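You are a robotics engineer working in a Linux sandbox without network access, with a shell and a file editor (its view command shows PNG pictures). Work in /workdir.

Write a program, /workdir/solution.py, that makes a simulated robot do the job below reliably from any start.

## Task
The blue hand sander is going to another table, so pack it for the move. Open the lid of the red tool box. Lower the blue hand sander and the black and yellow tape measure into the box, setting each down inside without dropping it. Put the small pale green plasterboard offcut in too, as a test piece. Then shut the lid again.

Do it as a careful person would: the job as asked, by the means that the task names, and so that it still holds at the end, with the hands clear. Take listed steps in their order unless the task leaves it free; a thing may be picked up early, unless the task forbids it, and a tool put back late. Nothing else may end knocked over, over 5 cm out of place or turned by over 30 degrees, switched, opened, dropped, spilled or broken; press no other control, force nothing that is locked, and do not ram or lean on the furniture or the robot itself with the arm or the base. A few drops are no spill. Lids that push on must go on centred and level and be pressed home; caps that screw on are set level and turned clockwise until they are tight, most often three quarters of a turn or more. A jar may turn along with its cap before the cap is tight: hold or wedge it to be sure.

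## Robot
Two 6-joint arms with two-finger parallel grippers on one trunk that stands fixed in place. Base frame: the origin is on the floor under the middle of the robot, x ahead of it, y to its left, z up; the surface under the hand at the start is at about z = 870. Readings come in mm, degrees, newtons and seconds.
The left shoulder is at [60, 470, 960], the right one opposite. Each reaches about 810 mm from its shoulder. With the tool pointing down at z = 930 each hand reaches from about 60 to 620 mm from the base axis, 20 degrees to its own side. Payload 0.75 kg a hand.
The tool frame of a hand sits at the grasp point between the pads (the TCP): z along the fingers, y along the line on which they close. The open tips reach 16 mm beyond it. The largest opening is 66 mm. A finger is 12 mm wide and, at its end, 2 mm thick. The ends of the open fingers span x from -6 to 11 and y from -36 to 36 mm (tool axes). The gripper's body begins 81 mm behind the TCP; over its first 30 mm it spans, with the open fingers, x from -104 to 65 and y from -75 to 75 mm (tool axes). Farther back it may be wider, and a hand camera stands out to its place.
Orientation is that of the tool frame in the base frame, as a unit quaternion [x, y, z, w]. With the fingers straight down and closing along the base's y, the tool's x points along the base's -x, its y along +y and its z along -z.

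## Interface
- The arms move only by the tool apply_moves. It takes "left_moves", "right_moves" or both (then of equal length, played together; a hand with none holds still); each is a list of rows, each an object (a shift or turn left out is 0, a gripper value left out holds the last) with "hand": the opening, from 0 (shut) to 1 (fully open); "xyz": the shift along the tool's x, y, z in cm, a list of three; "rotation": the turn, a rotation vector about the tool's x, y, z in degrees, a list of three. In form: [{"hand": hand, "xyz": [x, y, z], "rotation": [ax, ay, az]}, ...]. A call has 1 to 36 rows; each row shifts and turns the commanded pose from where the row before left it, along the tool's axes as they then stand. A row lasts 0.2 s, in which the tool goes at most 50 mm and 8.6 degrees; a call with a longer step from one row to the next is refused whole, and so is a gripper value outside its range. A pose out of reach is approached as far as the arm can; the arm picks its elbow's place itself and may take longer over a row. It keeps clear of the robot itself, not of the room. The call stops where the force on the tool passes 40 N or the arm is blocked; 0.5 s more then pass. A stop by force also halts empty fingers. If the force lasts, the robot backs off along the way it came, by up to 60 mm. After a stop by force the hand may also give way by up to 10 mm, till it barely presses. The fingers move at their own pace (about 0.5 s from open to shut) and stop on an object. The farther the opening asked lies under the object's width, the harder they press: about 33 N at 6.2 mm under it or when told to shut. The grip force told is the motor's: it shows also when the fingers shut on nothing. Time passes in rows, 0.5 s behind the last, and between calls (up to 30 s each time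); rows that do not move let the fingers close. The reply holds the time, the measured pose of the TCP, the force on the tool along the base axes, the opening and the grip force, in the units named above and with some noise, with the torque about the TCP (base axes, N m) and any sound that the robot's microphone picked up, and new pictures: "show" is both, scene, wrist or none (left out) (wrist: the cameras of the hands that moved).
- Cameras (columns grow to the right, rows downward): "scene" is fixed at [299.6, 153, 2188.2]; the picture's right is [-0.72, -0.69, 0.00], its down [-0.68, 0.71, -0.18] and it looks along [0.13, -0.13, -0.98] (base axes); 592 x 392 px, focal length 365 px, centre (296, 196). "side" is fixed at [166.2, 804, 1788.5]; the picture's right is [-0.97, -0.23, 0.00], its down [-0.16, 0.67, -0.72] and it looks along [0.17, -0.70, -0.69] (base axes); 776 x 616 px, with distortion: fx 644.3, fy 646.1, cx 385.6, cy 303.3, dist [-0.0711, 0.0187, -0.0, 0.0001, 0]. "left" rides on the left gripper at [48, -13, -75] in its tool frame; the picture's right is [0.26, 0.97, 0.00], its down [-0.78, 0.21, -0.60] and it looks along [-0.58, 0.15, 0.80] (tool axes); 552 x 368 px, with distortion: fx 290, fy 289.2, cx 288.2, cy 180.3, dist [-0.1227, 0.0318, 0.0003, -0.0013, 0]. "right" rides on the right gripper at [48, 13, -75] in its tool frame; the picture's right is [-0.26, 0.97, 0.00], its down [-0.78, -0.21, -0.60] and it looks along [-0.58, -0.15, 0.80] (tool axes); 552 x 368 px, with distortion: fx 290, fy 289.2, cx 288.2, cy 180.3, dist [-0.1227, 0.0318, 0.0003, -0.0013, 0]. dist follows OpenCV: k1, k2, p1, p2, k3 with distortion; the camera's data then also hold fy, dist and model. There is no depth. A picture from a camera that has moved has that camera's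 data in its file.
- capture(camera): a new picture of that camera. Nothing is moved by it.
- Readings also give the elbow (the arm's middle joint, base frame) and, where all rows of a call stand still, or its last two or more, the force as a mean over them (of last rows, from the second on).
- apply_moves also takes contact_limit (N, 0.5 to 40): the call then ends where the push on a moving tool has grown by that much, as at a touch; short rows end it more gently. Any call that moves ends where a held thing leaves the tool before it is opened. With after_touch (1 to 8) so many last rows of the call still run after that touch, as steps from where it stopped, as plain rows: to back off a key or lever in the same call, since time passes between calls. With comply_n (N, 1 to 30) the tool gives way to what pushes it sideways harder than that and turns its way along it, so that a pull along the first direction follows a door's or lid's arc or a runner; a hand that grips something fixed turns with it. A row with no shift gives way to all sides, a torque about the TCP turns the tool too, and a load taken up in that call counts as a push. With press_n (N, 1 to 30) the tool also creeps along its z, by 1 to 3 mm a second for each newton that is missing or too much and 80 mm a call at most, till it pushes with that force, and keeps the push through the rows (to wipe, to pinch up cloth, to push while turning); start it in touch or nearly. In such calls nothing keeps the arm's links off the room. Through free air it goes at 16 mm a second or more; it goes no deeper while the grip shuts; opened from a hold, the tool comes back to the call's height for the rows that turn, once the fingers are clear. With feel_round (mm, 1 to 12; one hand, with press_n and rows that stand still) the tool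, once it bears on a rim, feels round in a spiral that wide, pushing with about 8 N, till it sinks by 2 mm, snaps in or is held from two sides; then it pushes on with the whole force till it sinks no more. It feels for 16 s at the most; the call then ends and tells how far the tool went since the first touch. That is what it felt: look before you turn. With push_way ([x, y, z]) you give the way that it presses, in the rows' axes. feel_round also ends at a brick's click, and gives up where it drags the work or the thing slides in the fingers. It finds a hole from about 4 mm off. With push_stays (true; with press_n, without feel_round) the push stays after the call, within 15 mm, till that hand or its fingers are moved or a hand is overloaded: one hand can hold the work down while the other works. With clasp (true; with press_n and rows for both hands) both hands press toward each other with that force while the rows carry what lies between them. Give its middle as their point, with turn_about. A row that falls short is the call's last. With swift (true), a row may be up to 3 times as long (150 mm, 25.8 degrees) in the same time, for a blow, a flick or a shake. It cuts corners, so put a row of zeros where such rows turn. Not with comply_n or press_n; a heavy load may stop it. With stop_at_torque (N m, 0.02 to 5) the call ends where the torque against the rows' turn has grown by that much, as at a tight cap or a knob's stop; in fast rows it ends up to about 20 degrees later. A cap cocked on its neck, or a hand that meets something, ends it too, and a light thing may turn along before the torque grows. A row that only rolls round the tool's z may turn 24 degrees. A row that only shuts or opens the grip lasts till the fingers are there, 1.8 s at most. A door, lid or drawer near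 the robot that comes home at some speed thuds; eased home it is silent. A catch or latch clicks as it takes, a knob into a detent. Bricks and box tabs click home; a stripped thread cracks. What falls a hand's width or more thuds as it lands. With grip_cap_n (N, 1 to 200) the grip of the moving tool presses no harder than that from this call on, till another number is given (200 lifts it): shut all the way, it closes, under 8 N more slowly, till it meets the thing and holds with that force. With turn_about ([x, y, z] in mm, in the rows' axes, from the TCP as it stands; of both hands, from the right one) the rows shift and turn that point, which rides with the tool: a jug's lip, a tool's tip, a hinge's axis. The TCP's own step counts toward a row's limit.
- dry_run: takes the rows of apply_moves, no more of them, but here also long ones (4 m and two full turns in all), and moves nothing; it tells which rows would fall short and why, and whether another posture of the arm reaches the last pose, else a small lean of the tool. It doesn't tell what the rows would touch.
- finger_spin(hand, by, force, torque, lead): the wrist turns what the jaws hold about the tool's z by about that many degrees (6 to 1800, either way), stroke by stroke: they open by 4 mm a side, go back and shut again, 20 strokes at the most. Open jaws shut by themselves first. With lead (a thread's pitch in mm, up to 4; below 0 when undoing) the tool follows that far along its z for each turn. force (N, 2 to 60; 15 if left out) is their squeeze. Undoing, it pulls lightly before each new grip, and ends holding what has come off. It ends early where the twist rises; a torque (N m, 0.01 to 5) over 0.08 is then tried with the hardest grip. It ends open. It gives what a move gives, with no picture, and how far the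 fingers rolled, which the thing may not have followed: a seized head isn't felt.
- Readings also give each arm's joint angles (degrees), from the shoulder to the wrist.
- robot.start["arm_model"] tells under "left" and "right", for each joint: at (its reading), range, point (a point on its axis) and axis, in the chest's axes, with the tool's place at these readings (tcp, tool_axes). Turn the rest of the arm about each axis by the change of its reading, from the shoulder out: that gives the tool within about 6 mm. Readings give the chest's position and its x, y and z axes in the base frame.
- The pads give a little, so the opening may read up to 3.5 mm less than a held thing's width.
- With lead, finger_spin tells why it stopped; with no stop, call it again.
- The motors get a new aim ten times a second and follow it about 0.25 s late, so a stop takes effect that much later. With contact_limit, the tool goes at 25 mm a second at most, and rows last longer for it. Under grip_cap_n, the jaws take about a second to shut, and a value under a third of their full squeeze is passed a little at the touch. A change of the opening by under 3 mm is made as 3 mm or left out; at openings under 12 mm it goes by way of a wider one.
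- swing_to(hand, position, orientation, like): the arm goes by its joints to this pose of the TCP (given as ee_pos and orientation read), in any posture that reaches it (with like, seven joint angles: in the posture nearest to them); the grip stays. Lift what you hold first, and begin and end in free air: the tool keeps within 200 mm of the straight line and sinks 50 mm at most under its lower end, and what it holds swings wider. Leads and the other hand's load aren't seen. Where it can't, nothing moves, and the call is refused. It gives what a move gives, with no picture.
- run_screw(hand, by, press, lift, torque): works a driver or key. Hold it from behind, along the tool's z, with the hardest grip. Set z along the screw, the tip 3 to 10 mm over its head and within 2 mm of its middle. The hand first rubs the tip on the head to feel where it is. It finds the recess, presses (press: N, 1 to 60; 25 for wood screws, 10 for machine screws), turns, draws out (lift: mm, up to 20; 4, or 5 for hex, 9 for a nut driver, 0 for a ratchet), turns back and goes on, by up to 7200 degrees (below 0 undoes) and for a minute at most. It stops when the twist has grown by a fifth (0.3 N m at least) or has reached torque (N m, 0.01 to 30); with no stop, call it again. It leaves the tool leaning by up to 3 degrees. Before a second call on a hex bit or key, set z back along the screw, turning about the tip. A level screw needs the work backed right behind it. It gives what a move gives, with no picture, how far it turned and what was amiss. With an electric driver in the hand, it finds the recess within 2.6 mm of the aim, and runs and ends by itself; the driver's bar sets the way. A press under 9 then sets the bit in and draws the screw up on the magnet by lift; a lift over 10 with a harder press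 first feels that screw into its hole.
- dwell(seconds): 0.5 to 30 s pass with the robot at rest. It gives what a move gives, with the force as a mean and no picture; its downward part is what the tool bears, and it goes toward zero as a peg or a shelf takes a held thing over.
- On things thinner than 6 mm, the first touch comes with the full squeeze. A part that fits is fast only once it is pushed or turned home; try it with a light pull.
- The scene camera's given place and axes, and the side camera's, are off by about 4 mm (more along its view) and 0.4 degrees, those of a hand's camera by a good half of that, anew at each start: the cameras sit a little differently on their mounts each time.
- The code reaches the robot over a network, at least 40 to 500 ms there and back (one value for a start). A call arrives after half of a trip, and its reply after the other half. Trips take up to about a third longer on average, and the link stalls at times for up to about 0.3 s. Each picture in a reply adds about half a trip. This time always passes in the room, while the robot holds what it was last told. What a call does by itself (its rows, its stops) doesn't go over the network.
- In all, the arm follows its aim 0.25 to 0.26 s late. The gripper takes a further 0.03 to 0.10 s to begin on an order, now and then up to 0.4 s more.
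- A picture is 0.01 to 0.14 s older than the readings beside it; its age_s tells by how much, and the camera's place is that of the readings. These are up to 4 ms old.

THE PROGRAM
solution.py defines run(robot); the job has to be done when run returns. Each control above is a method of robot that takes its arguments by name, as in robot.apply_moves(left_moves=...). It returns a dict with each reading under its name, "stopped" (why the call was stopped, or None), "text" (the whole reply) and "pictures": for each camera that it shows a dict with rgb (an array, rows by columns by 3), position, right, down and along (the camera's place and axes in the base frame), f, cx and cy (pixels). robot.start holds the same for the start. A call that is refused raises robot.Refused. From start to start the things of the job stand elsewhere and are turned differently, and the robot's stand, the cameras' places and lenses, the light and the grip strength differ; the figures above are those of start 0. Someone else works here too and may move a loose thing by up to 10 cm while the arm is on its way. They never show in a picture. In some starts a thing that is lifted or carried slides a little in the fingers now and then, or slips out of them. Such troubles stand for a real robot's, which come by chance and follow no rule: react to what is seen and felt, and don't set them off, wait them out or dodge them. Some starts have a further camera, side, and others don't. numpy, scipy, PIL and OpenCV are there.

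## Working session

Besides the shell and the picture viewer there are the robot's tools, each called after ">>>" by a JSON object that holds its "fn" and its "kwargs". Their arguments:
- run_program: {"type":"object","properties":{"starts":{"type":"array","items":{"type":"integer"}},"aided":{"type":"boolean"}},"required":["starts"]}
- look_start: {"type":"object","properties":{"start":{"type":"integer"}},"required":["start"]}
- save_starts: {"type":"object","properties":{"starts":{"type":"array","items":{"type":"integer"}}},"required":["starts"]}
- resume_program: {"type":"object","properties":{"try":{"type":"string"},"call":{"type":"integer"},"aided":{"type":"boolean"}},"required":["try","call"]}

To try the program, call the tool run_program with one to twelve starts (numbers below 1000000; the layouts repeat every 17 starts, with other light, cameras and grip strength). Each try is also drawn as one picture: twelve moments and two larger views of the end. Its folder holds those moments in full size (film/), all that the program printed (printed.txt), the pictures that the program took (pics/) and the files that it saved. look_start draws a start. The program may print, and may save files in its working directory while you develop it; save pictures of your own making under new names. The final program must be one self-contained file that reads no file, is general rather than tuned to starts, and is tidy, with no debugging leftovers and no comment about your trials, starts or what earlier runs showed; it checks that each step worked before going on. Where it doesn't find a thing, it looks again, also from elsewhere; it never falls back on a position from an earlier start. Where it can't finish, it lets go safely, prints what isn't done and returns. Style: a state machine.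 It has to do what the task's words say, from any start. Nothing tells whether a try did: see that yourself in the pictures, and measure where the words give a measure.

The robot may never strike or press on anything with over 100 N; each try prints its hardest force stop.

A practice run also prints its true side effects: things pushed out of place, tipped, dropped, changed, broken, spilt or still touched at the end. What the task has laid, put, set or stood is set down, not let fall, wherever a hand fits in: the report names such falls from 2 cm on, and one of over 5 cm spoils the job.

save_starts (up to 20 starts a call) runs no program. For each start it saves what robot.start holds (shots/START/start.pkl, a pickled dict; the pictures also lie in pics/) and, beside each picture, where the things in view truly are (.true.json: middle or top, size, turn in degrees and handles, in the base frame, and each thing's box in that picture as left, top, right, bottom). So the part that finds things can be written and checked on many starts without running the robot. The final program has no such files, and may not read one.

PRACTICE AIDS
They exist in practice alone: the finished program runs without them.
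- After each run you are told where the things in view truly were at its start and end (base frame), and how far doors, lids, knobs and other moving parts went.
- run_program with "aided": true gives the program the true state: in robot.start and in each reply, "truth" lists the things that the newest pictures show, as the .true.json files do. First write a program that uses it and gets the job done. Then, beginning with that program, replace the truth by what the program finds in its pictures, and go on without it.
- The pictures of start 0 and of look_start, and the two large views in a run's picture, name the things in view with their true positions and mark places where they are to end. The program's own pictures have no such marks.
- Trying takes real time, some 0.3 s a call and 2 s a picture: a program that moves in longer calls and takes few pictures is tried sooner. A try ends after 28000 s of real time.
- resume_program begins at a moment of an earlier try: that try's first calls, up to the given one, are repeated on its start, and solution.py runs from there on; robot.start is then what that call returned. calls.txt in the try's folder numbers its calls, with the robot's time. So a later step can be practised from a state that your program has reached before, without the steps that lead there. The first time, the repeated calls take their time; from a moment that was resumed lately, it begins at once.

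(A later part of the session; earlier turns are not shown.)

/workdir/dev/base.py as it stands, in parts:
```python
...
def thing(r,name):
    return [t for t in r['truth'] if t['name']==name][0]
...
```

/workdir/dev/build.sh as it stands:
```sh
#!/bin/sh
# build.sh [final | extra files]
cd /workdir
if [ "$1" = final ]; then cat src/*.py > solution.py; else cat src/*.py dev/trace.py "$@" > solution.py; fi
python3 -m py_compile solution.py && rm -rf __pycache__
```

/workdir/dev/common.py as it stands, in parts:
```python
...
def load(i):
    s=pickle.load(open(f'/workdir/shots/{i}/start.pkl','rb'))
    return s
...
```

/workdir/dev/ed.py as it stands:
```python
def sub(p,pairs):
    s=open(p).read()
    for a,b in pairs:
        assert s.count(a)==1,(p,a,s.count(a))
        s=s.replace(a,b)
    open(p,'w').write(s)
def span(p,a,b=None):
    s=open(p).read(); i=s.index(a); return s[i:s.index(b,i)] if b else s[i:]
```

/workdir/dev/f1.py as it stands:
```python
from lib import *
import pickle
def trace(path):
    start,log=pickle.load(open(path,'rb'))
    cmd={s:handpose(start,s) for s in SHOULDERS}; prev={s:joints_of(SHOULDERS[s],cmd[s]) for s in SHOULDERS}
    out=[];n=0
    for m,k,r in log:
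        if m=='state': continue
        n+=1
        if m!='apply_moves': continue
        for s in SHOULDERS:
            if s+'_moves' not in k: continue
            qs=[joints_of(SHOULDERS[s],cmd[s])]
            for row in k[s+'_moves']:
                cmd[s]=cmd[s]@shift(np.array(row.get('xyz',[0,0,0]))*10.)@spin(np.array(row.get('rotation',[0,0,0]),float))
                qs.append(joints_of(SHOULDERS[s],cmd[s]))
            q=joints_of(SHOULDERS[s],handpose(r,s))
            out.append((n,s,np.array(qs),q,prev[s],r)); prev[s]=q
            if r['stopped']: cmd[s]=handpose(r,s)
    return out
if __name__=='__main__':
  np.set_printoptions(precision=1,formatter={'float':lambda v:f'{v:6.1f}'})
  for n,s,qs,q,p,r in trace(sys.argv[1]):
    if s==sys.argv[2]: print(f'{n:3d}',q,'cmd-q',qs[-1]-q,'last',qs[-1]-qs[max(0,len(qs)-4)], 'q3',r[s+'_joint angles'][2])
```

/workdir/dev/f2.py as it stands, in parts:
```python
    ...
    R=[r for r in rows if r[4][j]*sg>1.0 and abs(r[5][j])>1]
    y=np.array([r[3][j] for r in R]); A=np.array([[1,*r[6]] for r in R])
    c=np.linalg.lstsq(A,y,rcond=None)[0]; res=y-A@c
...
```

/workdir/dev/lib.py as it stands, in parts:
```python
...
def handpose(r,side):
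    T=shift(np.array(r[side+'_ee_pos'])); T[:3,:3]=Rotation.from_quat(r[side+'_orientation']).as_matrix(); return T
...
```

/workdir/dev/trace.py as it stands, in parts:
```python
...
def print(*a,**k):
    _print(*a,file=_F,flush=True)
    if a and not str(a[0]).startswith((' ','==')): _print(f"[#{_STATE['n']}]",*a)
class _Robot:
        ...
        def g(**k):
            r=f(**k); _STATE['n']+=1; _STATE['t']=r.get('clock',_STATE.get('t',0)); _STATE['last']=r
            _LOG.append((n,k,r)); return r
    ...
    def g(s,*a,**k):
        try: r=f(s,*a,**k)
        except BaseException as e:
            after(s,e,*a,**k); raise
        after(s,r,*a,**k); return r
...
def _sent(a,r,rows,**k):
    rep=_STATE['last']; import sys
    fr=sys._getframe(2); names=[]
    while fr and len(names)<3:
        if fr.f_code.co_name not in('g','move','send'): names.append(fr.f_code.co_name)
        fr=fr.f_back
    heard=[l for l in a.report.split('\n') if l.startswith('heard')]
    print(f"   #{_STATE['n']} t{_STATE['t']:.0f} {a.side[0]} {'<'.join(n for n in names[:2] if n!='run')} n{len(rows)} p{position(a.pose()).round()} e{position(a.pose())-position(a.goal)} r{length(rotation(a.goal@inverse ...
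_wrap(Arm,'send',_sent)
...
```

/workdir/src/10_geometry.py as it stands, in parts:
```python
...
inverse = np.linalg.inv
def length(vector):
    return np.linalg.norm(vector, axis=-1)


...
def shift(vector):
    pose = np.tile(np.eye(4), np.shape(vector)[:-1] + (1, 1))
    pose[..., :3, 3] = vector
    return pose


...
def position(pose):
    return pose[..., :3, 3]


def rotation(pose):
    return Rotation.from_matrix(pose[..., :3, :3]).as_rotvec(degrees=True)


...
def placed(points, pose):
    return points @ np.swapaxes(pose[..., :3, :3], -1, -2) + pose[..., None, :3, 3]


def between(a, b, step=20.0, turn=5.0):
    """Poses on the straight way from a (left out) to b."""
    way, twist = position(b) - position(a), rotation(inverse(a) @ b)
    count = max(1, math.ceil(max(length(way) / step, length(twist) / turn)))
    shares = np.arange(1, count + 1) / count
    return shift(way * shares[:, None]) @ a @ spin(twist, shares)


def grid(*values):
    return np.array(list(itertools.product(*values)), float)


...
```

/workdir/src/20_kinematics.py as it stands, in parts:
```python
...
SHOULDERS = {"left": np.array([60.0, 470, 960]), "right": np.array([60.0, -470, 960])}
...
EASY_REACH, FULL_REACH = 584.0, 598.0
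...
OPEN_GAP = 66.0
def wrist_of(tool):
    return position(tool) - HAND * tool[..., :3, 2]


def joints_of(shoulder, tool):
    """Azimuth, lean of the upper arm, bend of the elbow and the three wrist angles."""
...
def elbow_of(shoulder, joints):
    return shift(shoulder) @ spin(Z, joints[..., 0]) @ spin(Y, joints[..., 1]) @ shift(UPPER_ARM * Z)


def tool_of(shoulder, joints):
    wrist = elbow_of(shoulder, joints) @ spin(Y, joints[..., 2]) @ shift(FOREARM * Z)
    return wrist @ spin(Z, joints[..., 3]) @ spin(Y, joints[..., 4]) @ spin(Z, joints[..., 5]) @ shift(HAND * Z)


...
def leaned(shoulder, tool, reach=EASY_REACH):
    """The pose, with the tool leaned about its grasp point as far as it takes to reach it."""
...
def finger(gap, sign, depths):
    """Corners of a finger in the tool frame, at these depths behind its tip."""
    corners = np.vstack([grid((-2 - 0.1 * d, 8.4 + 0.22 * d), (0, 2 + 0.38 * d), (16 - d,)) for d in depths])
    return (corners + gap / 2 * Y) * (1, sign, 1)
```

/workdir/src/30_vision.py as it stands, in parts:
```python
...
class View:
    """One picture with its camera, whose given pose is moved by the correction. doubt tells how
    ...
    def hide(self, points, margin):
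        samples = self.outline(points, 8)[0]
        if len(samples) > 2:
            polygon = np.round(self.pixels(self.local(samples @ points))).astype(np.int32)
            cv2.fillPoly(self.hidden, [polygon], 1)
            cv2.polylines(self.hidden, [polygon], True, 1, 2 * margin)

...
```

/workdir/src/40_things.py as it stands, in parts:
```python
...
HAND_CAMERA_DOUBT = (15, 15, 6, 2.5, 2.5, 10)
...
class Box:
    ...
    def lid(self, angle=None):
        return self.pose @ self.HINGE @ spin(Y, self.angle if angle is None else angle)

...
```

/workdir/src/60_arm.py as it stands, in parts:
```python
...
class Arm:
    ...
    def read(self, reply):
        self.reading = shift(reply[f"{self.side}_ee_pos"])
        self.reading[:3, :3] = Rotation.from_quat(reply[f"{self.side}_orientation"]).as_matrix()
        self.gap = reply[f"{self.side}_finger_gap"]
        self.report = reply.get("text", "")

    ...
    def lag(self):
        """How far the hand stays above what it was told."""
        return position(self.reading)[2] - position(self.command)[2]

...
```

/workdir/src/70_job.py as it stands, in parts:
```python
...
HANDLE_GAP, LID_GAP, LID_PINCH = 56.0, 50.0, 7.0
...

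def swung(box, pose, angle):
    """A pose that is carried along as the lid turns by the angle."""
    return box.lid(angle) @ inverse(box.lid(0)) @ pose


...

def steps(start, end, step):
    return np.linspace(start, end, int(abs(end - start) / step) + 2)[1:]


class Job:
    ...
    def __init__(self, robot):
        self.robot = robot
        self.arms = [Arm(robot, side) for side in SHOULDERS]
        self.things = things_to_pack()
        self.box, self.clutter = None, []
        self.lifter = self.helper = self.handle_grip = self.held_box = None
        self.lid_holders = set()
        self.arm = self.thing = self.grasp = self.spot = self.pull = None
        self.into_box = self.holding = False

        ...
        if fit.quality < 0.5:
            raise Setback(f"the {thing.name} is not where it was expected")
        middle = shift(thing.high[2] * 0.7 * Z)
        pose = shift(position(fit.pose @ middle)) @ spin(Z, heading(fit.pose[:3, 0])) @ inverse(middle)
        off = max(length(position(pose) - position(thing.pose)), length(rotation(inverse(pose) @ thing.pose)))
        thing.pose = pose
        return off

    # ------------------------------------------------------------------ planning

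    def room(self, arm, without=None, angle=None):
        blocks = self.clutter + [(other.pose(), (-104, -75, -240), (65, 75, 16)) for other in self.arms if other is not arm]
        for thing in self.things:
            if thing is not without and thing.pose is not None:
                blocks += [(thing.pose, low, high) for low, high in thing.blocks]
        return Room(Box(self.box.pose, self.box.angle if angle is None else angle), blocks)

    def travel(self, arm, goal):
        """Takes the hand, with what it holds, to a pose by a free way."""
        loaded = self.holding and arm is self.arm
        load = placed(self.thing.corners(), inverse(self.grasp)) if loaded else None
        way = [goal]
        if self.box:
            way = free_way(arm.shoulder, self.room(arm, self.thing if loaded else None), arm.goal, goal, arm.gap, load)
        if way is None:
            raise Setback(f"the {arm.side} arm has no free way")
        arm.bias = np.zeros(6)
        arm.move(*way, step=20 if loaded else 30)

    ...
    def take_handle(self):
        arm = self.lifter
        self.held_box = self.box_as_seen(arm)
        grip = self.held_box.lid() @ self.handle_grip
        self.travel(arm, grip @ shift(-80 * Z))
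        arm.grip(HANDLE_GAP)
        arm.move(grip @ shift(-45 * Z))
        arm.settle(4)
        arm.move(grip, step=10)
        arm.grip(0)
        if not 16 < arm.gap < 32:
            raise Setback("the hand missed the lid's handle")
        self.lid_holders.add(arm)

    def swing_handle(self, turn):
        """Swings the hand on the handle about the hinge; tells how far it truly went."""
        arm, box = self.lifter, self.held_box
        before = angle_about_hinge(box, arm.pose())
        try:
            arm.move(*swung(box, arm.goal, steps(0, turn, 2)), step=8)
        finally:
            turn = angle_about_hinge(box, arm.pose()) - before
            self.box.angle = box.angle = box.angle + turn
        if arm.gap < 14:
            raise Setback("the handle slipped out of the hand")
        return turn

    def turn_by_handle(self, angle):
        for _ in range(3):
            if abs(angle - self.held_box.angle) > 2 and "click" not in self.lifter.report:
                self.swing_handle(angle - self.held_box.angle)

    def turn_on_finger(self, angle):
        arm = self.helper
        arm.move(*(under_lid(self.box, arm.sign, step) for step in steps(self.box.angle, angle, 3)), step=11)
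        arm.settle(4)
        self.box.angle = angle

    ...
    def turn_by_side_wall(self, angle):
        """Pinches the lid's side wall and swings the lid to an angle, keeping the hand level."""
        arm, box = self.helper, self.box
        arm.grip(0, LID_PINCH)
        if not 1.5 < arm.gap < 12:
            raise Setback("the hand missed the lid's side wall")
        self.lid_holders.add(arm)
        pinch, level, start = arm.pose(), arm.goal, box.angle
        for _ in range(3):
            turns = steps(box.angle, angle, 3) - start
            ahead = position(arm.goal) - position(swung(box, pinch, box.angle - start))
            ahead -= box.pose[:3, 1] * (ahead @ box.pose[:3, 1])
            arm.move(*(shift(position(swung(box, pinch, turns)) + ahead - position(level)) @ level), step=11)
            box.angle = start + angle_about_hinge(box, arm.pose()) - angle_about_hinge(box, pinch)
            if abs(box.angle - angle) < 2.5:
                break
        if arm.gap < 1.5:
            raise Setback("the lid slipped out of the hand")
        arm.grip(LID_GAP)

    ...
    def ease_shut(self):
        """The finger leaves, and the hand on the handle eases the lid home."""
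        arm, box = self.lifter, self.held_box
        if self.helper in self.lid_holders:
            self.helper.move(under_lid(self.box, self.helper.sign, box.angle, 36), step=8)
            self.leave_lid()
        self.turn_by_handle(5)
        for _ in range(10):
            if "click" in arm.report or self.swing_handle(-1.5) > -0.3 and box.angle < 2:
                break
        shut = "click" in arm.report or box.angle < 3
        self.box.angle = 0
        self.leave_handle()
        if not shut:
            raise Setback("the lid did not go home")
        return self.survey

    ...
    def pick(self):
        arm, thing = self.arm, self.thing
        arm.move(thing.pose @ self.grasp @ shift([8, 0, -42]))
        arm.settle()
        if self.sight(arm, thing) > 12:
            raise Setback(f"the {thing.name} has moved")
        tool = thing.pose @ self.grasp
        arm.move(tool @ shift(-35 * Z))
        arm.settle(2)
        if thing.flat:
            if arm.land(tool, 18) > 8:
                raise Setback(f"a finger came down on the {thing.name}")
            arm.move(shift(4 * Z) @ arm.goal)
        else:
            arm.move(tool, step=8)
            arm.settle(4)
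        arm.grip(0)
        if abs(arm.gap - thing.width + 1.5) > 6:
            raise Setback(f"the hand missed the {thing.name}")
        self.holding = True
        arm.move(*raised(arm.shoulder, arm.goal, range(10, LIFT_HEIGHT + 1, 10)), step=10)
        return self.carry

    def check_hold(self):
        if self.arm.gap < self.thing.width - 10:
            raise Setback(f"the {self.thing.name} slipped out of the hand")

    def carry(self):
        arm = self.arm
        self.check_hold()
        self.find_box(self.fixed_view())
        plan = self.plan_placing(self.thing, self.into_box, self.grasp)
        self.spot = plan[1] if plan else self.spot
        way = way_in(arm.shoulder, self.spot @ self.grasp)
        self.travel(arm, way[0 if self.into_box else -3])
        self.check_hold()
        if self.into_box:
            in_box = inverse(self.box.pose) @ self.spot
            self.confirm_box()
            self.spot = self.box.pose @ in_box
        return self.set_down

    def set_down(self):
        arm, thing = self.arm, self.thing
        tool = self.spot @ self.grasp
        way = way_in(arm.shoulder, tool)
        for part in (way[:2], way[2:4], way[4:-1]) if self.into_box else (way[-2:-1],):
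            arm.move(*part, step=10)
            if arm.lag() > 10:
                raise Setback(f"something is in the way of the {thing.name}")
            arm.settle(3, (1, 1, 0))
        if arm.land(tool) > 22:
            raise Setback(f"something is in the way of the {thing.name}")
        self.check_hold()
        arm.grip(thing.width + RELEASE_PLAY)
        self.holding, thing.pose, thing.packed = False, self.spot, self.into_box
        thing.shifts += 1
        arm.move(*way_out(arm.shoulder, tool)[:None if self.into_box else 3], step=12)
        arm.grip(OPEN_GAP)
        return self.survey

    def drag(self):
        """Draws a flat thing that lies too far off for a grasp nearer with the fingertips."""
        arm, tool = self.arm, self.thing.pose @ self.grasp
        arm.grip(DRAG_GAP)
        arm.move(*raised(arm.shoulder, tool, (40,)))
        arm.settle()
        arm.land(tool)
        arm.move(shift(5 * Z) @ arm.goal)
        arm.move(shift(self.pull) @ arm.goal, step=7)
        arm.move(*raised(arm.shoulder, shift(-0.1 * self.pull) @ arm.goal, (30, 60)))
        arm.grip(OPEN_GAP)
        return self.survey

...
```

```bash
cd /workdir/dev; cat > f3.py <<'E'
import sys,re,glob,numpy as np
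for d in sorted(sum((glob.glob(a) for a in sys.argv[1:]),[])):
    seq=[];last=None
    for l in list(open(d+'/trace.txt'))+['x']:
        m=re.match(r'   #(\d+) t\d+ (.) land<(\S+) n(\d+) p\[(.*?)\] e\[(.*?)\] r\S+ lag(\S+) g(\S+) F\[(.*?)\]',l)
        if m:
            seq.append((m.group(3),float(m.group(5).split()[2]),float(m.group(7)),int(m.group(9).split()[2]),float(m.group(8))))
        elif seq and 'settle' not in l:
            print(d[-7:],seq[0][0][:4],f'g{seq[0][4]:.0f} z{seq[-1][1]:.0f}',' '.join(f'{round(a[1]-b[1])}/{b[2]:.0f}/{b[3]}' for a,b in list(zip(seq,seq[1:]))[-8:])); seq=[]
E
python3 f3.py '../runs/012_start*' | head -60
python3 - <<'E'
import re
s=open('/workdir/dev/f2.py').read()
s=s.replace("A=np.array([[1,*r[6]] for r in R])","A=np.array([[1,r[2][1]/100] for r in R])")
exec(s)
E
```

```text
_start1 drag g33 z888 3/4/6 3/4/5 5/3/4 1/5/6 0/7/9 1/10/14
_start1 set_ g32 z913 3/4/4 4/3/4 3/3/4 2/4/4 3/4/4 1/6/12 0/9/20 0/12/25
_start1 drag g32 z889 4/4/5 2/5/6 3/4/5 3/5/7 0/7/9 0/10/12 0/13/14
_start1 set_ g25 z936 3/-2/4 1/-0/4 4/-1/5 2/-0/4 3/0/7 0/3/16 0/6/18 0/9/20
_start1 set_ g32 z919 1/-5/-2 2/-4/3 1/-2/4 2/-2/4 3/-1/4 0/2/10 0/5/12 0/7/14
_start1 pick g66 z885 3/5/7 4/4/6 2/5/6 3/4/6 3/5/5 1/7/12 0/10/17 0/12/18
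_start1 set_ g51 z891 0/1/2 3/2/5 6/-2/5 2/-1/8 0/2/7 1/4/16 0/7/17
start10 drag g33 z892 3/3/6 3/3/5 4/2/6 2/3/5 2/4/7 0/7/9 1/10/10
start10 set_ g26 z935 3/-12/3 3/-12/3 5/-14/2 3/-12/4 0/-8/10 1/-4/11 0/0/-3 0/5/10
start10 set_ g32 z920 4/-2/3 7/-5/-5 1/-3/4 3/-3/3 1/-0/10 0/2/14 0/5/13
start10 pick g66 z880 2/3/6 3/3/6 2/4/6 4/4/6 2/4/6 1/6/12 0/10/11 0/12/16
start10 set_ g49 z883 3/3/6 3/3/5 3/3/5 3/3/6 3/3/6 1/5/10 0/8/16 0/11/19
start11 set_ g26 z934 4/-19/2 0/-15/-2 2/-12/3 4/-12/5 1/-8/9 0/-4/14 0/1/17 0/6/14
start11 set_ g32 z920 4/0/5 3/0/4 3/0/4 2/1/4 3/1/4 2/2/9 0/5/14 0/8/16
start11 pick g66 z884 2/4/6 2/5/6 4/4/6 2/4/6 4/4/6 2/5/11 0/8/14 0/11/17
start11 set_ g49 z881 4/5/7 2/5/6 3/6/8 3/5/6 4/5/7 1/7/10 0/9/15 1/12/22
start11 pick g66 z877 2/5/7 3/5/6 4/4/6 3/5/5 3/5/6 0/7/10 1/10/17 0/12/24
start11 set_ g49 z882 3/4/7 3/3/6 3/3/6 2/4/5 4/4/6 2/5/10 0/8/17 0/10/20
start12 pick g66 z889 1/2/4 2/2/5 3/3/8 3/2/6 4/2/7 0/4/9 0/7/14 1/10/17
start12 set_ g49 z885 2/4/8 3/4/7 3/4/7 3/4/8 3/4/8 0/7/12 1/9/20 0/12/28
start12 set_ g26 z938 3/0/4 3/1/6 2/2/5 4/1/4 3/1/6 1/3/15 0/6/16 1/8/18
start12 set_ g32 z918 4/-5/4 3/-5/4 3/-5/4 2/-4/6 1/-2/11 0/1/14 1/4/13 0/7/15
start12 pick g66 z883 1/4/6 2/5/7 4/4/7 2/5/7 4/4/6 1/6/13 0/9/21 0/12/26
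start12 set_ g49 z886 3/-0/6 4/-1/7 2/-0/6 4/-1/6 2/-0/7 1/2/13 0/5/18 0/8/19
start13 pick g66 z895 3/-1/0 2/1/5 0/3/6 3/4/5 3/4/6 0/7/10 0/10/10 0/12/13
start13 set_ g49 z887 2/4/8 4/4/6 2/4/7 3/4/6 1/6/10 1/8/17 1/11/20
start13 set_ g55 z888 2/3/7 3/4/7 3/4/6 3/3/6 1/5/9 0/8/16 0/11/22
start13 set_ g25 z911 1/12/18 2/13/19 1/15/19 2/16/18 2/17/20 3/17/19 3/17/19 3/17/20
start13 set_ g20 z909 3/-2/3 3/-2/3 2/-1/4 3/-1/4 3/-1/4 1/1/8 1/4/15 0/6/17
start13 set_ g32 z920 1/-5/3 3/-5/4 3/-5/6 1/-3/8 1/-1/10 0/2/15 0/5/16 0/8/18
start13 pick g66 z886 3/4/7 3/4/6 3/4/6 2/4/6 3/5/9 0/7/16 0/10/20 1/13/24
start13 set_ g49 z889 3/-0/6 3/-1/5 3/-0/5 4/-1/5 1/0/8 1/3/10 0/6/17
start14 pick g66 z894 0/2/4 4/1/2 2/2/5 1/3/5 4/3/6 2/4/9 0/7/12 0/10/14
start14 set_ g49 z889 3/4/7 3/4/6 3/4/6 2/4/7 0/7/12 1/9/16 0/12/21
start14 set_ g27 z941 1/-7/2 1/-5/-3 0/-2/1 2/-1/7 0/2/16 0/5/17 0/8/19
start14 set_ g32 z917 4/-2/3 5/-3/-3 1/-1/3 3/-0/5 2/0/8 1/2/12 0/5/16 0/8/18
start14 pick g66 z885 3/5/7 4/4/6 3/4/6 3/4/7 1/6/12 0/9/18 0/12/23
start14 set_ g49 z889 4/4/6 4/2/4 3/3/5 2/4/6 4/2/7 0/5/13 0/8/16 0/11/22
start15 set_ g26 z940 2/-3/5 2/-2/4 2/-1/5 2/0/4 1/2/6 0/5/12 1/8/18
start15 set_ g32 z915 1/-3/1 5/-3/3 1/-2/4 4/-2/4 2/-2/6 0/1/10 1/3/13 0/6/15
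start15 pick g66 z888 10/-17/-2 3/-15/1 2/-11/2 1/-6/0 3/-3/4 1/1/11 0/4/13 0/7/15
start15 set_ g49 z887 3/1/4 2/2/6 3/2/6 3/2/5 3/2/5 1/4/9 0/7/15 1/10/18
start16 drag g33 z894 13/-21/1 0/-11/0 0/-2/6 0/2/8 0/5/8 0/8/9
start16 set_ g26 z935 4/-1/5 2/0/6 3/1/4 4/-0/5 3/0/9 1/2/15 0/6/15 1/8/17
start16 set_ g32 z921 2/5/-4 3/8/4 3/8/4 3/7/5 2/8/4 2/9/10 0/12/15 0/15/15
start16 pick g66 z889 3/7/7 4/6/6 1/7/6 4/6/6 3/7/6 1/9/14 0/11/16 1/14/17
start16 set_ g49 z892 2/10/6 3/10/7 3/10/6 3/10/6 4/10/6 1/12/15 0/15/17 0/18/20
_start9 pick g66 z888 9/-10/-3 0/-4/4 3/0/6 2/2/3 2/3/3 1/4/6 1/7/11 0/9/16
_start9 set_ g49 z888 3/5/7 3/5/6 3/5/6 3/5/7 4/5/6 0/7/9 1/10/16 0/12/18
_start9 set_ g26 z937 1/-13/8 1/-12/11 0/-10/12 0/-7/13 0/-4/15 0/-1/17 0/2/17 0/6/18
_start9 set_ g32 z919 3/2/4 3/2/5 3/2/3 3/2/4 2/3/5 1/5/8 0/8/14 1/10/16
_start9 pick g66 z884 5/4/4 0/6/6 3/6/6 3/7/6 3/7/11 0/10/15 0/12/20 0/15/25
_start9 set_ g49 z887 2/5/6 3/5/6 3/5/9 1/7/8 2/8/9 1/10/9 1/12/16 0/15/23
847
0 1 240 mean 0.10 sd 0.34 fit [ 0.12 -0.18] res 0.33 within 0.25
0 -1 243 mean -0.20 sd 0.36 fit [-0.22  0.18] res 0.36 within 0.26
1 1 349 mean 0.34 sd 0.43 fit [ 0.5  -0.74] res 0.41 within 0.28
1 -1 208 mean -1.08 sd 0.51 fit [-1.14 -2.5 ] res 0.35 within 0.22
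2 1 308 mean 0.47 sd 0.40 fit [0.43 0.47] res 0.38 within 0.27
2 -1 194 mean -0.36 sd 0.53 fit [-0.53  0.78] res 0.51 within 0.43
3 1 96 mean 0.51 sd 0.43 fit [0.44 0.45] res 0.42 within 0.37
3 -1 97 mean -0.35 sd 0.45 fit [-0.34 -0.27] res 0.45 within 0.24
4 1 171 mean 0.29 sd 0.30 fit [ 0.29 -0.51] res 0.29 within 0.21
4 -1 335 mean -0.42 sd 0.33 fit [-0.43  0.02] res 0.33 within 0.25
5 1 154 mean 0.22 sd 0.38 fit [ 0.23 -0.16] res 0.38 within 0.27
5 -1 153 mean -0.35 sd 0.36 fit [-0.33 -0.1 ] res 0.36 within 0.30
```

```bash
cd /workdir/dev; cat > inhand.py <<'E'
from lib import *
import pickle,re
np.set_printoptions(precision=0)
# in-hand offset of the carried thing (true centre in the read tool frame) for each call from grip to release
for d in sorted(sum((glob.glob(a) for a in sys.argv[1:]),[])):
    start,log=pickle.load(open(d+'/log.pkl','rb')); n=0; seq=[]; st=''
    for m,k,r in log:
        if m=='state':
            st=k
            if k=='survey' and seq:
                o=np.array([s[2] for s in seq]); dev=length(o-o[0]); 
                print(d[-7:],seq[0][1][-7:],f'max shift {dev.max():.0f} at #{seq[int(dev.argmax())][0]}',o[0],'->',o[dev.argmax()],'tilt',[round(s[3]) for s in seq[:7]],'gap',seq[0][4],seq[-1][4]); seq=[]
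            continue
        n+=1
        if st not in('pick','carry','set_down','recover') or m!='apply_moves': continue
        s='left' if 'left_moves' in k else 'right'
        if r[s+'_gripper_force']<8: continue
        T=handpose(r,s)
        c=[(length(np.array(t['centre'])-position(T)),t) for t in r.get('truth',[]) if 'box' not in t['name']]
        if not c: continue
        dist,t=min(c,key=lambda a:a[0])
        if dist<90: seq.append((n,t['name'],position(inverse(T)@shift(t['centre'])),t.get('tilt',0) or 0,r[s+'_finger_gap']))
E
python3 inhand.py '../runs/01[012]_start*' | sed 's/  */ /g'
```

```text
_start0 sander max shift 4 at #54 [-2. -2. 27.] -> [-4. 1. 30.] tilt [0, 1, 14, 10, 5, 0, 1] gap 26.2 26.0
_start0 measure max shift 6 at #91 [ 3. -0. 16.] -> [ 0. 4. 13.] tilt [0, 2, 10, 11, 7, 3, 3] gap 31.7 31.7
_start0 offcut max shift 5 at #132 [-5. -2. 8.] -> [-8. 1. 9.] tilt [0, 2, 20, 12, 9, 4, 1] gap 48.8 48.8
_start1 sander max shift 2 at #78 [12. 2. 18.] -> [14. 3. 18.] tilt [0, 1, 2, 1, 2, 1, 1] gap 25.0 25.0
_start2 sander max shift 2 at #61 [10. 2. 24.] -> [12. 1. 24.] tilt [0, 1, 13, 10, 3, 1, 2] gap 26.3 26.0
_start2 measure max shift 4 at #86 [ 6. -0. 14.] -> [ 5. 3. 12.] tilt [0, 3, 7, 5, 0, 1, 1] gap 31.6 31.6
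_start2 offcut max shift 4 at #129 [-2. -0. 10.] -> [-4. 3. 10.] tilt [0, 2, 5, 3, 1, 1, 0] gap 49.0 49.0
_start3 sander max shift 5 at #74 [12. -2. 22.] -> [ 8. -3. 21.] tilt [0, 1, 9, 9, 5, 1, 1] gap 25.5 25.5
_start3 measure max shift 9 at #103 [-0. 2. 20.] -> [ 5. -3. 25.] tilt [0, 1, 3, 8, 6, 2, 3] gap 31.5 31.5
_start3 offcut max shift 3 at #154 [ 1. -0. 10.] -> [ 2. -3. 11.] tilt [0, 2, 10, 7, 5, 3, 3] gap 49.0 49.0
_start4 offcut max shift 2 at #30 [-1. -1. 13.] -> [ 0. -1. 15.] tilt [1, 1, 1, 1, 2, 2, 2] gap 49.0 49.0
_start4 sander max shift 3 at #94 [-10. -1. 18.] -> [-10. -1. 15.] tilt [0, 1, 15, 13, 7, 0, 0] gap 24.8 24.8
_start4 measure max shift 2 at #131 [ 1. 0. 14.] -> [ 2. -2. 13.] tilt [1, 2, 1, 2, 2, 1, 1] gap 31.5 31.5
_start4 offcut max shift 2 at #170 [-2. 1. 10.] -> [-1. -0. 11.] tilt [0, 2, 1, 1, 2, 2, 2] gap 49.0 48.8
_start5 measure max shift 1 at #63 [-3. -0. 17.] -> [-3. 1. 18.] tilt [1, 1, 1, 0, 0, 0, 0] gap 31.5 31.5
_start5 sander max shift 4 at #157 [23. -0. 16.] -> [26. -2. 14.] tilt [0, 1, 13, 10, 5, 1, 1] gap 25.8 25.8
_start5 measure max shift 2 at #176 [ 3. 0. 11.] -> [ 3. -2. 11.] tilt [0, 2, 3, 3, 1, 1, 1] gap 31.5 31.5
_start5 offcut max shift 2 at #217 [ 1. -1. 10.] -> [ 3. -1. 10.] tilt [0, 1, 1, 1, 1, 1, 1] gap 49.0 49.0
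_start6 offcut max shift 2 at #47 [-4. -2. 9.] -> [-5. -2. 11.] tilt [0, 2, 11, 5, 5, 5, 5] gap 48.9 48.9
_start6 sander max shift 3 at #108 [-6. 2. 27.] -> [-5. -1. 26.] tilt [0, 1, 13, 11, 6, 2, 2] gap 25.9 25.8
_start6 measure max shift 5 at #134 [-1. 1. 20.] -> [-6. 3. 19.] tilt [1, 1, 9, 11, 9, 4, 2] gap 31.6 31.6
_start6 offcut max shift 4 at #182 [-3. -1. 11.] -> [-5. 3. 10.] tilt [0, 2, 4, 5, 2, 2, 2] gap 48.9 48.9
_start7 sander max shift 16 at #70 [-12. 1. 23.] -> [ 2. 5. 25.] tilt [0, 1, 8, 12, 9, 4, 2] gap 25.8 25.8
_start7 measure max shift 2 at #98 [ 8. -1. 7.] -> [7. 0. 7.] tilt [0, 1, 1, 1, 1, 1, 1] gap 31.6 31.6
_start7 offcut max shift 2 at #137 [ 1. -0. 10.] -> [ 1. 1. 12.] tilt [0, 1, 2, 1, 1, 1, 1] gap 49.0 49.0
_start8 offcut max shift 3 at #49 [ 1. 1. 12.] -> [2. 1. 9.] tilt [0, 1, 10, 2, 2, 2, 2] gap 48.9 48.9
_start8 sander max shift 3 at #109 [-9. 1. 24.] -> [-11. 3. 24.] tilt [0, 1, 5, 5, 3, 2, 2] gap 26.0 26.0
_start8 measure max shift 4 at #147 [ 9. -1. 10.] -> [12. -3. 10.] tilt [0, 1, 11, 11, 8, 3, 1] gap 31.7 31.7
_start8 offcut max shift 4 at #189 [ 6. 1. 11.] -> [ 8. -3. 13.] tilt [0, 2, 15, 12, 9, 2, 0] gap 48.9 48.9
_start1 measure max shift 2 at #41 [-4. -1. 16.] -> [-3. -2. 15.] tilt [0, 2, 1, 0, 0, 0, 0] gap 31.7 31.7
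_start1 sander max shift 2 at #138 [12. 3. 19.] -> [13. 2. 21.] tilt [0, 1, 6, 3, 1, 1, 0] gap 25.2 25.2
_start1 measure max shift 7 at #174 [ 5. 2. 11.] -> [ 2. 2. 17.] tilt [0, 1, 7, 9, 7, 2, 2] gap 31.7 31.7
_start1 offcut max shift 6 at #214 [-4. 0. 13.] -> [-8. 4. 16.] tilt [0, 2, 17, 15, 9, 3, 1] gap 50.7 50.4
start10 sander max shift 3 at #88 [-7. -0. 23.] -> [-7. -1. 20.] tilt [0, 2, 15, 13, 7, 0, 0] gap 25.8 25.8
start10 measure max shift 4 at #119 [-4. -0. 19.] -> [-3. 3. 17.] tilt [0, 2, 10, 6, 1, 1, 1] gap 31.8 31.6
start10 offcut max shift 4 at #156 [-4. 0. 10.] -> [-5. 4. 8.] tilt [0, 2, 2, 1, 1, 1, 1] gap 49.0 49.0
start11 sander max shift 4 at #58 [-13. 1. 24.] -> [-10. -2. 23.] tilt [0, 2, 12, 9, 3, 2, 2] gap 26.2 26.1
start11 measure max shift 5 at #93 [ 2. 1. 19.] -> [ 5. -3. 20.] tilt [0, 2, 1, 2, 2, 1, 1] gap 31.6 31.6
start11 offcut max shift 2 at #129 [-2. -1. 13.] -> [-1. -1. 15.] tilt [0, 2, 2, 1, 1, 1, 1] gap 48.9 48.9
start11 offcut max shift 4 at #184 [3. 1. 9.] -> [ 5. -1. 12.] tilt [0, 2, 1, 1, 1, 1, 0] gap 48.9 48.9
start12 offcut max shift 5 at #31 [ 4. 3. 10.] -> [ 3. -2. 9.] tilt [1, 1, 2, 1, 1, 1, 1] gap 48.9 48.9
start12 sander max shift 5 at #98 [ 5. -1. 28.] -> [ 2. 2. 27.] tilt [0, 2, 1, 1, 2, 2, 1] gap 26.3 26.3
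start12 measure max shift 7 at #134 [ 5. -0. 13.] -> [ 0. 4. 11.] tilt [1, 2, 9, 9, 8, 3, 2] gap 31.7 31.7
start12 offcut max shift 8 at #176 [ 2. -2. 10.] -> [ 1. 6. 10.] tilt [1, 2, 11, 11, 8, 2, 1] gap 48.9 48.9
start13 offcut max shift 9 at #29 [ 6. -5. 17.] -> [-0. -5. 10.] tilt [0, 1, 2, 2, 2, 2, 2] gap 48.8 48.8
start13 sander max shift 27 at #153 [-5. 3. 20.] -> [ 2. 0. -6.] tilt [0, 1, 7, 7, 4, 2, 2] gap 25.7 20.5
start13 measure max shift 4 at #178 [-3. -1. 11.] -> [-0. -2. 12.] tilt [0, 2, 2, 2, 1, 3, 3] gap 31.7 31.7
start13 offcut max shift 5 at #214 [ 0. 3. 11.] -> [ 5. 1. 10.] tilt [1, 2, 1, 2, 2, 2, 2] gap 49.2 48.8
start14 offcut max shift 3 at #37 [ 7. 0. 10.] -> [10. 1. 10.] tilt [0, 1, 0, 0, 0, 0, 1] gap 48.6 49.0
start14 sander max shift 3 at #110 [-8. 1. 30.] -> [-10. 3. 32.] tilt [0, 2, 3, 0, 1, 1, 1] gap 27.2 26.9
start14 measure max shift 7 at #150 [ 1. 0. 10.] -> [0. 6. 9.] tilt [0, 2, 8, 5, 1, 2, 2] gap 31.7 31.7
start14 offcut max shift 8 at #192 [ 2. -2. 13.] -> [ 3. 6. 13.] tilt [0, 2, 2, 2, 1, 0, 1] gap 48.6 48.6
start15 sander max shift 3 at #62 [ 7. -2. 26.] -> [10. -4. 24.] tilt [0, 2, 3, 0, 2, 2, 1] gap 26.0 26.0
start15 measure max shift 3 at #84 [7. 0. 9.] -> [ 9. -1. 8.] tilt [0, 1, 9, 7, 2, 1, 1] gap 31.6 31.6
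start15 offcut max shift 2 at #127 [ 3. -0. 11.] -> [ 5. -1. 9.] tilt [0, 0, 1, 1, 1, 1, 1] gap 48.8 48.8
start16 sander max shift 8 at #115 [-9. 2. 25.] -> [-1. 1. 24.] tilt [0, 2, 16, 14, 9, 2, 2] gap 25.7 25.7
start16 measure max shift 2 at #136 [ 2. 0. 13.] -> [ 1. 0. 12.] tilt [0, 2, 8, 10, 8, 7, 2] gap 31.6 31.6
start16 offcut max shift 2 at #200 [-5. -1. 13.] -> [-6. 1. 13.] tilt [0, 1, 12, 9, 7, 2, 1] gap 49.0 49.0
_start9 offcut max shift 3 at #33 [ 5. -0. 9.] -> [ 2. -1. 10.] tilt [0, 1, 1, 0, 0, 0, 0] gap 48.9 48.9
_start9 sander max shift 8 at #92 [ 2. 4. 24.] -> [-3. -1. 26.] tilt [0, 2, 18, 14, 9, 2, 2] gap 26.2 26.2
_start9 measure max shift 9 at #136 [-3. -4. 12.] -> [ 6. -4. 13.] tilt [0, 1, 5, 5, 5, 4, 4] gap 31.6 31.6
_start9 offcut max shift 5 at #184 [ 3. 2. 11.] -> [ 7. -1. 9.] tilt [1, 2, 1, 1, 2, 2, 2] gap 48.9 48.9
```

```bash
cd /workdir; cp -r src dev/src_v1; cat > src/60_arm.py <<'E'
# ---------------------------------------------------------------------------- driving an arm


class Setback(Exception):
    """A step did not go as planned."""


def usual_trailing(lean):
    """By how much each joint trails its command while its angle falls, and while it grows."""
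    return np.array([[-0.2, -1.1 - 0.024 * lean, -0.4, -0.3, -0.4, -0.3],
                     [0.1, 0.5 - 0.007 * lean, 0.4, 0.4, 0.3, 0.2]])


class Arm:
    """One arm. Its readings are off by errors of the wrist joints and of the shoulder's place,
    which it learns from a look at the box. Its commands lead each joint by what friction and sag
    take away; that depends on whether the joint's angle is growing."""

    def __init__(self, robot, side):
        self.robot, self.side = robot, side
        self.sign = 1 if side == "left" else -1
        self.shoulder, self.joint_errors = SHOULDERS[side], np.zeros(6)
        self.calibrated = False
        self.read(robot.start)
        self.forget_goal()
        self.home = self.goal

    def read(self, reply):
        self.reading = shift(reply[f"{self.side}_ee_pos"])
        self.reading[:3, :3] = Rotation.from_quat(reply[f"{self.side}_orientation"]).as_matrix()
        self.gap = reply[f"{self.side}_finger_gap"]
        self.upward_force = reply[f"{self.side}_wrist_force"][2]
        self.report = reply.get("text", "")

    def forget_goal(self):
        self.command, self.goal = self.reading, self.pose()
        self.growing, self.more_trailing = np.full(6, 0.5), np.zeros((2, 6))

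    def pose(self):
        return tool_of(self.shoulder, joints_of(SHOULDERS[self.side], self.reading) + self.joint_errors)

    def above(self, pose):
        return position(self.pose())[2] - position(pose)[2]

    def links(self):
        """The corners of the hand and the arm, as a few convex bodies."""
        tool = self.pose()
        joints = self.shoulder, position(elbow_of(self.shoulder, joints_of(self.shoulder, tool))), wrist_of(tool)
        cube = grid((-45, 45), (-45, 45), (-45, 45))
        hand = grid((-104, 65), (-40, 40), (-200, -75)), grid((-25, 25), (-75, 75), (-105, 0))
        return [np.vstack([cube + a, cube + b]) for a, b in zip(joints, joints[1:])] + [placed(part, tool) for part in hand]

    def calibrate(self, true_pose):
        """Takes the hand's true pose at the present reading."""
        self.shoulder = SHOULDERS[self.side] + wrist_of(true_pose) - wrist_of(self.reading)
        self.joint_errors = joints_of(self.shoulder, true_pose) - joints_of(SHOULDERS[self.side], self.reading)
        self.goal, self.calibrated = true_pose, True

    def send(self, rows, **options):
        reply = self.robot.apply_moves(**{f"{self.side}_moves": rows}, **options)
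        self.read(reply)
        if reply["stopped"] or "out of reach" in self.report:
            self.forget_goal()
            raise Setback(f"the {self.side} arm stopped short: {reply['stopped'] or 'out of reach'}")

    def joints_for(self, goal):
        return joints_of(self.shoulder, leaned(self.shoulder, goal, FULL_REACH))

    def joint_misses(self):
        return self.joints_for(self.goal) - joints_of(self.shoulder, self.pose())

    def push(self, *goals, step=20.0):
        """Goes straight from goal to goal, by at most step millimetres a row."""
        way = [self.goal]
        for goal in goals:
            way.extend(between(way[-1], goal, step, step / 4.5))
        postures = self.joints_for(np.array(way)) - self.joint_errors
        rows = []
        for last, joints in zip(postures, postures[1:]):
            self.growing = np.clip(self.growing + 2 * (joints - last), 0, 1)
            falling, growing = usual_trailing(joints[1]) + self.more_trailing
            aim = tool_of(SHOULDERS[self.side], joints + falling + self.growing * (growing - falling))
            for part in between(self.command, aim, 45, 8):
                change = inverse(self.command) @ part
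                rows.append({"xyz": (position(change) / 10).tolist(), "rotation": rotation(change).tolist()})
                self.command = part
        self.goal = way[-1]
        for first in range(0, len(rows), 36):
            self.send(rows[first:first + 36])

    def move(self, *goals, step=20.0):
        """Like push, but with nothing in the way, so that the next move can make up for the miss."""
        self.push(*goals, step=step)
        shares = np.array([1 - self.growing, self.growing])
        self.more_trailing = np.clip(self.more_trailing + 0.9 * shares * self.joint_misses(), -3, 3)

    def settle(self, within=2.5):
        """Brings the hand to its goal."""
        for _ in range(4):
            miss = inverse(self.goal) @ self.pose()
            if length(position(miss)) < within and length(rotation(miss)) < 2:
                return
            misses = self.joint_misses()
            self.growing = np.where(np.abs(misses) > 0.25, misses > 0, self.growing)
            self.move(self.goal)

    def relax(self):
        """Stops pressing on what the hand touches."""
        self.goal = self.pose()
        self.push(self.goal)

    def blocked(self):
        """Whether something has held the hand up on its way down."""
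        return self.above(self.goal) > 6 and self.upward_force > 12

    def land(self, goal, spare=14.0):
        """Comes down to a goal, and on in small steps till the hand or its load rests on something.
        Tells how far above the goal that was."""
        self.push(shift(spare * Z) @ goal, step=8)
        heights = [np.inf] * 3
        for _ in range(20):
            heights.append(self.above(goal))
            lag = position(self.reading)[2] - position(self.command)[2]
            felt = heights[-3] - heights[-1] < 3 and self.upward_force > 11
            stalled = heights[-4] - heights[-1] < 2.5 and lag > 5
            if felt or stalled or lag > 18:
                self.relax()
                return heights[-1]
            self.push(shift(-3 * Z) @ self.goal)
        raise Setback(f"the {self.side} hand found nothing to rest on")

    def wait(self):
        self.send([{}, {}])

    def grip(self, gap, force=200):
        self.send([{"hand": float(np.clip(gap / OPEN_GAP, 0, 1))}, {}], grip_cap_n=force)

    def view(self):
        picture = self.robot.capture(camera=self.side)["pictures"][self.side]
        view = View(picture, self.pose() @ inverse(self.reading), HAND_CAMERA_DOUBT)
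        for sign in (1, -1):
            view.hide(placed(finger(self.gap, sign, range(0, 80, 15)), self.pose()), 12)
        return view


E
cat > /tmp/e.py <<'E'
import sys; sys.path.insert(0,'/workdir/dev')
from ed import *
p='/workdir/src/70_job.py'
sub(p,[(span(p,'def swung(','def steps('),'''def lid_angle(box, hold, pose):
    """The lid's angle when the hand that has this hold on it, in the lid's frame, is at the pose."""
    (x0, _, z0), (x, _, z) = position(hold), position(inverse(box.lid(0)) @ pose)
    return math.degrees(math.atan2(z, -x) - math.atan2(z0, -x0))


'''),
("self.handle_grip = self.held_box = None","self.handle_grip = self.handle_hold = self.held_box = None"),
("        arm.bias = np.zeros(6)\n","        arm.more_trailing = np.zeros((2, 6))\n"),
(span(p,'        self.travel(arm, grip @ shift(-80 * Z))','    def turn_on_finger'),'''        self.travel(arm, grip @ shift(-80 * Z))
        arm.grip(HANDLE_GAP)
        arm.move(grip @ shift(-50 * Z))
        arm.move(grip @ shift(-25 * Z), step=10)
        arm.move(grip, step=10)
        arm.settle(4)
        arm.grip(0)
        if not 16 < arm.gap < 32:
            raise Setback("the hand missed the lid's handle")
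        self.lid_holders.add(arm)
        arm.goal = arm.pose()
        self.handle_hold = inverse(self.held_box.lid()) @ arm.goal

    def swing_handle(self, angle, move):
        """Swings the hand on the handle about the hinge; tells how far the lid truly went."""
        arm, box, hold = self.lifter, self.held_box, self.handle_hold
        before = box.angle
        try:
            move(*box.lid(steps(lid_angle(box, hold, arm.goal), angle, 2)) @ hold, step=8)
        finally:
            self.box.angle = box.angle = lid_angle(box, hold, arm.pose())
        if arm.gap < 14:
            raise Setback("the handle slipped out of the hand")
        return box.angle - before

    def turn_by_handle(self, angle):
        for stage in steps(self.held_box.angle, angle, 5):
            self.swing_handle(stage, self.lifter.move)
            if "click" in self.lifter.report and angle < stage:
                break

'''),
(span(p,'        pinch, level, start = arm.pose()','        if arm.gap < 1.5:'),'''        arm.goal = level = arm.pose()
        hold = inverse(box.lid()) @ level
        for stage in np.array_split(steps(box.angle, angle, 3), 4):
            arm.move(*shift(position(box.lid(stage) @ hold) - position(level)) @ level, step=11)
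            box.angle = lid_angle(box, hold, arm.pose())
'''),
('''        for _ in range(10):
            if "click" in arm.report or self.swing_handle(-1.5) > -0.3 and box.angle < 2:
                break
''','''        for angle in np.arange(3.5, -11, -1.5):
            if "click" in arm.report or self.swing_handle(angle, arm.push) > -0.3 and box.angle < 2 and angle < 0:
                break
'''),
('''        if thing.flat:
            if arm.land(tool, 18) > 8:
                raise Setback(f"a finger came down on the {thing.name}")
            arm.move(shift(4 * Z) @ arm.goal)
        else:
            arm.move(tool, step=8)
            arm.settle(4)
''','''        if thing.flat:
            arm.move(shift(20 * Z) @ tool, step=8)
            arm.settle()
            if arm.land(tool, 12) > 8:
                raise Setback(f"a finger came down on the {thing.name}")
        else:
            arm.move(tool, step=8)
            if arm.blocked():
                raise Setback(f"a finger came down on the {thing.name}")
            arm.settle(4)
'''),
('''            if arm.lag() > 10:
                raise Setback(f"something is in the way of the {thing.name}")
            arm.settle(3, (1, 1, 0))
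''','''            if arm.blocked():
                raise Setback(f"something is in the way of the {thing.name}")
            arm.settle(5)
'''),
('''        arm.move(shift(5 * Z) @ arm.goal)
        arm.move(shift(self.pull) @ arm.goal, step=7)
''','''        arm.push(shift(self.pull - 4 * Z) @ arm.goal, step=7)
'''),
('''        self.check_hold()
        if self.into_box:
            in_box''','''        self.check_hold()
        self.sight_load()
        if self.into_box:
            in_box'''),
('''    # ------------------------------------------------------------------ planning
''','''    def sight_load(self):
        view = self.arm.view()
        view.doubt = (12, 12, 8, 6, 6, 4)
        fit = max((self.thing.fit(view, self.arm.pose() @ inverse(self.grasp), d) for d in (6, 15)), key=lambda fit: fit.quality)
        print("  load", self.thing.name, fit.quality, fit.x)

    # ------------------------------------------------------------------ planning
'''),
])
sub('/workdir/dev/trace.py',[("lag{a.lag():.1f}","lag{position(a.reading)[2]-position(a.command)[2]:.1f}"),("('g','move','send')","('g','move','push','send')")])
E
python3 /tmp/e.py; dev/build.sh
```

```text
(no output)
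```

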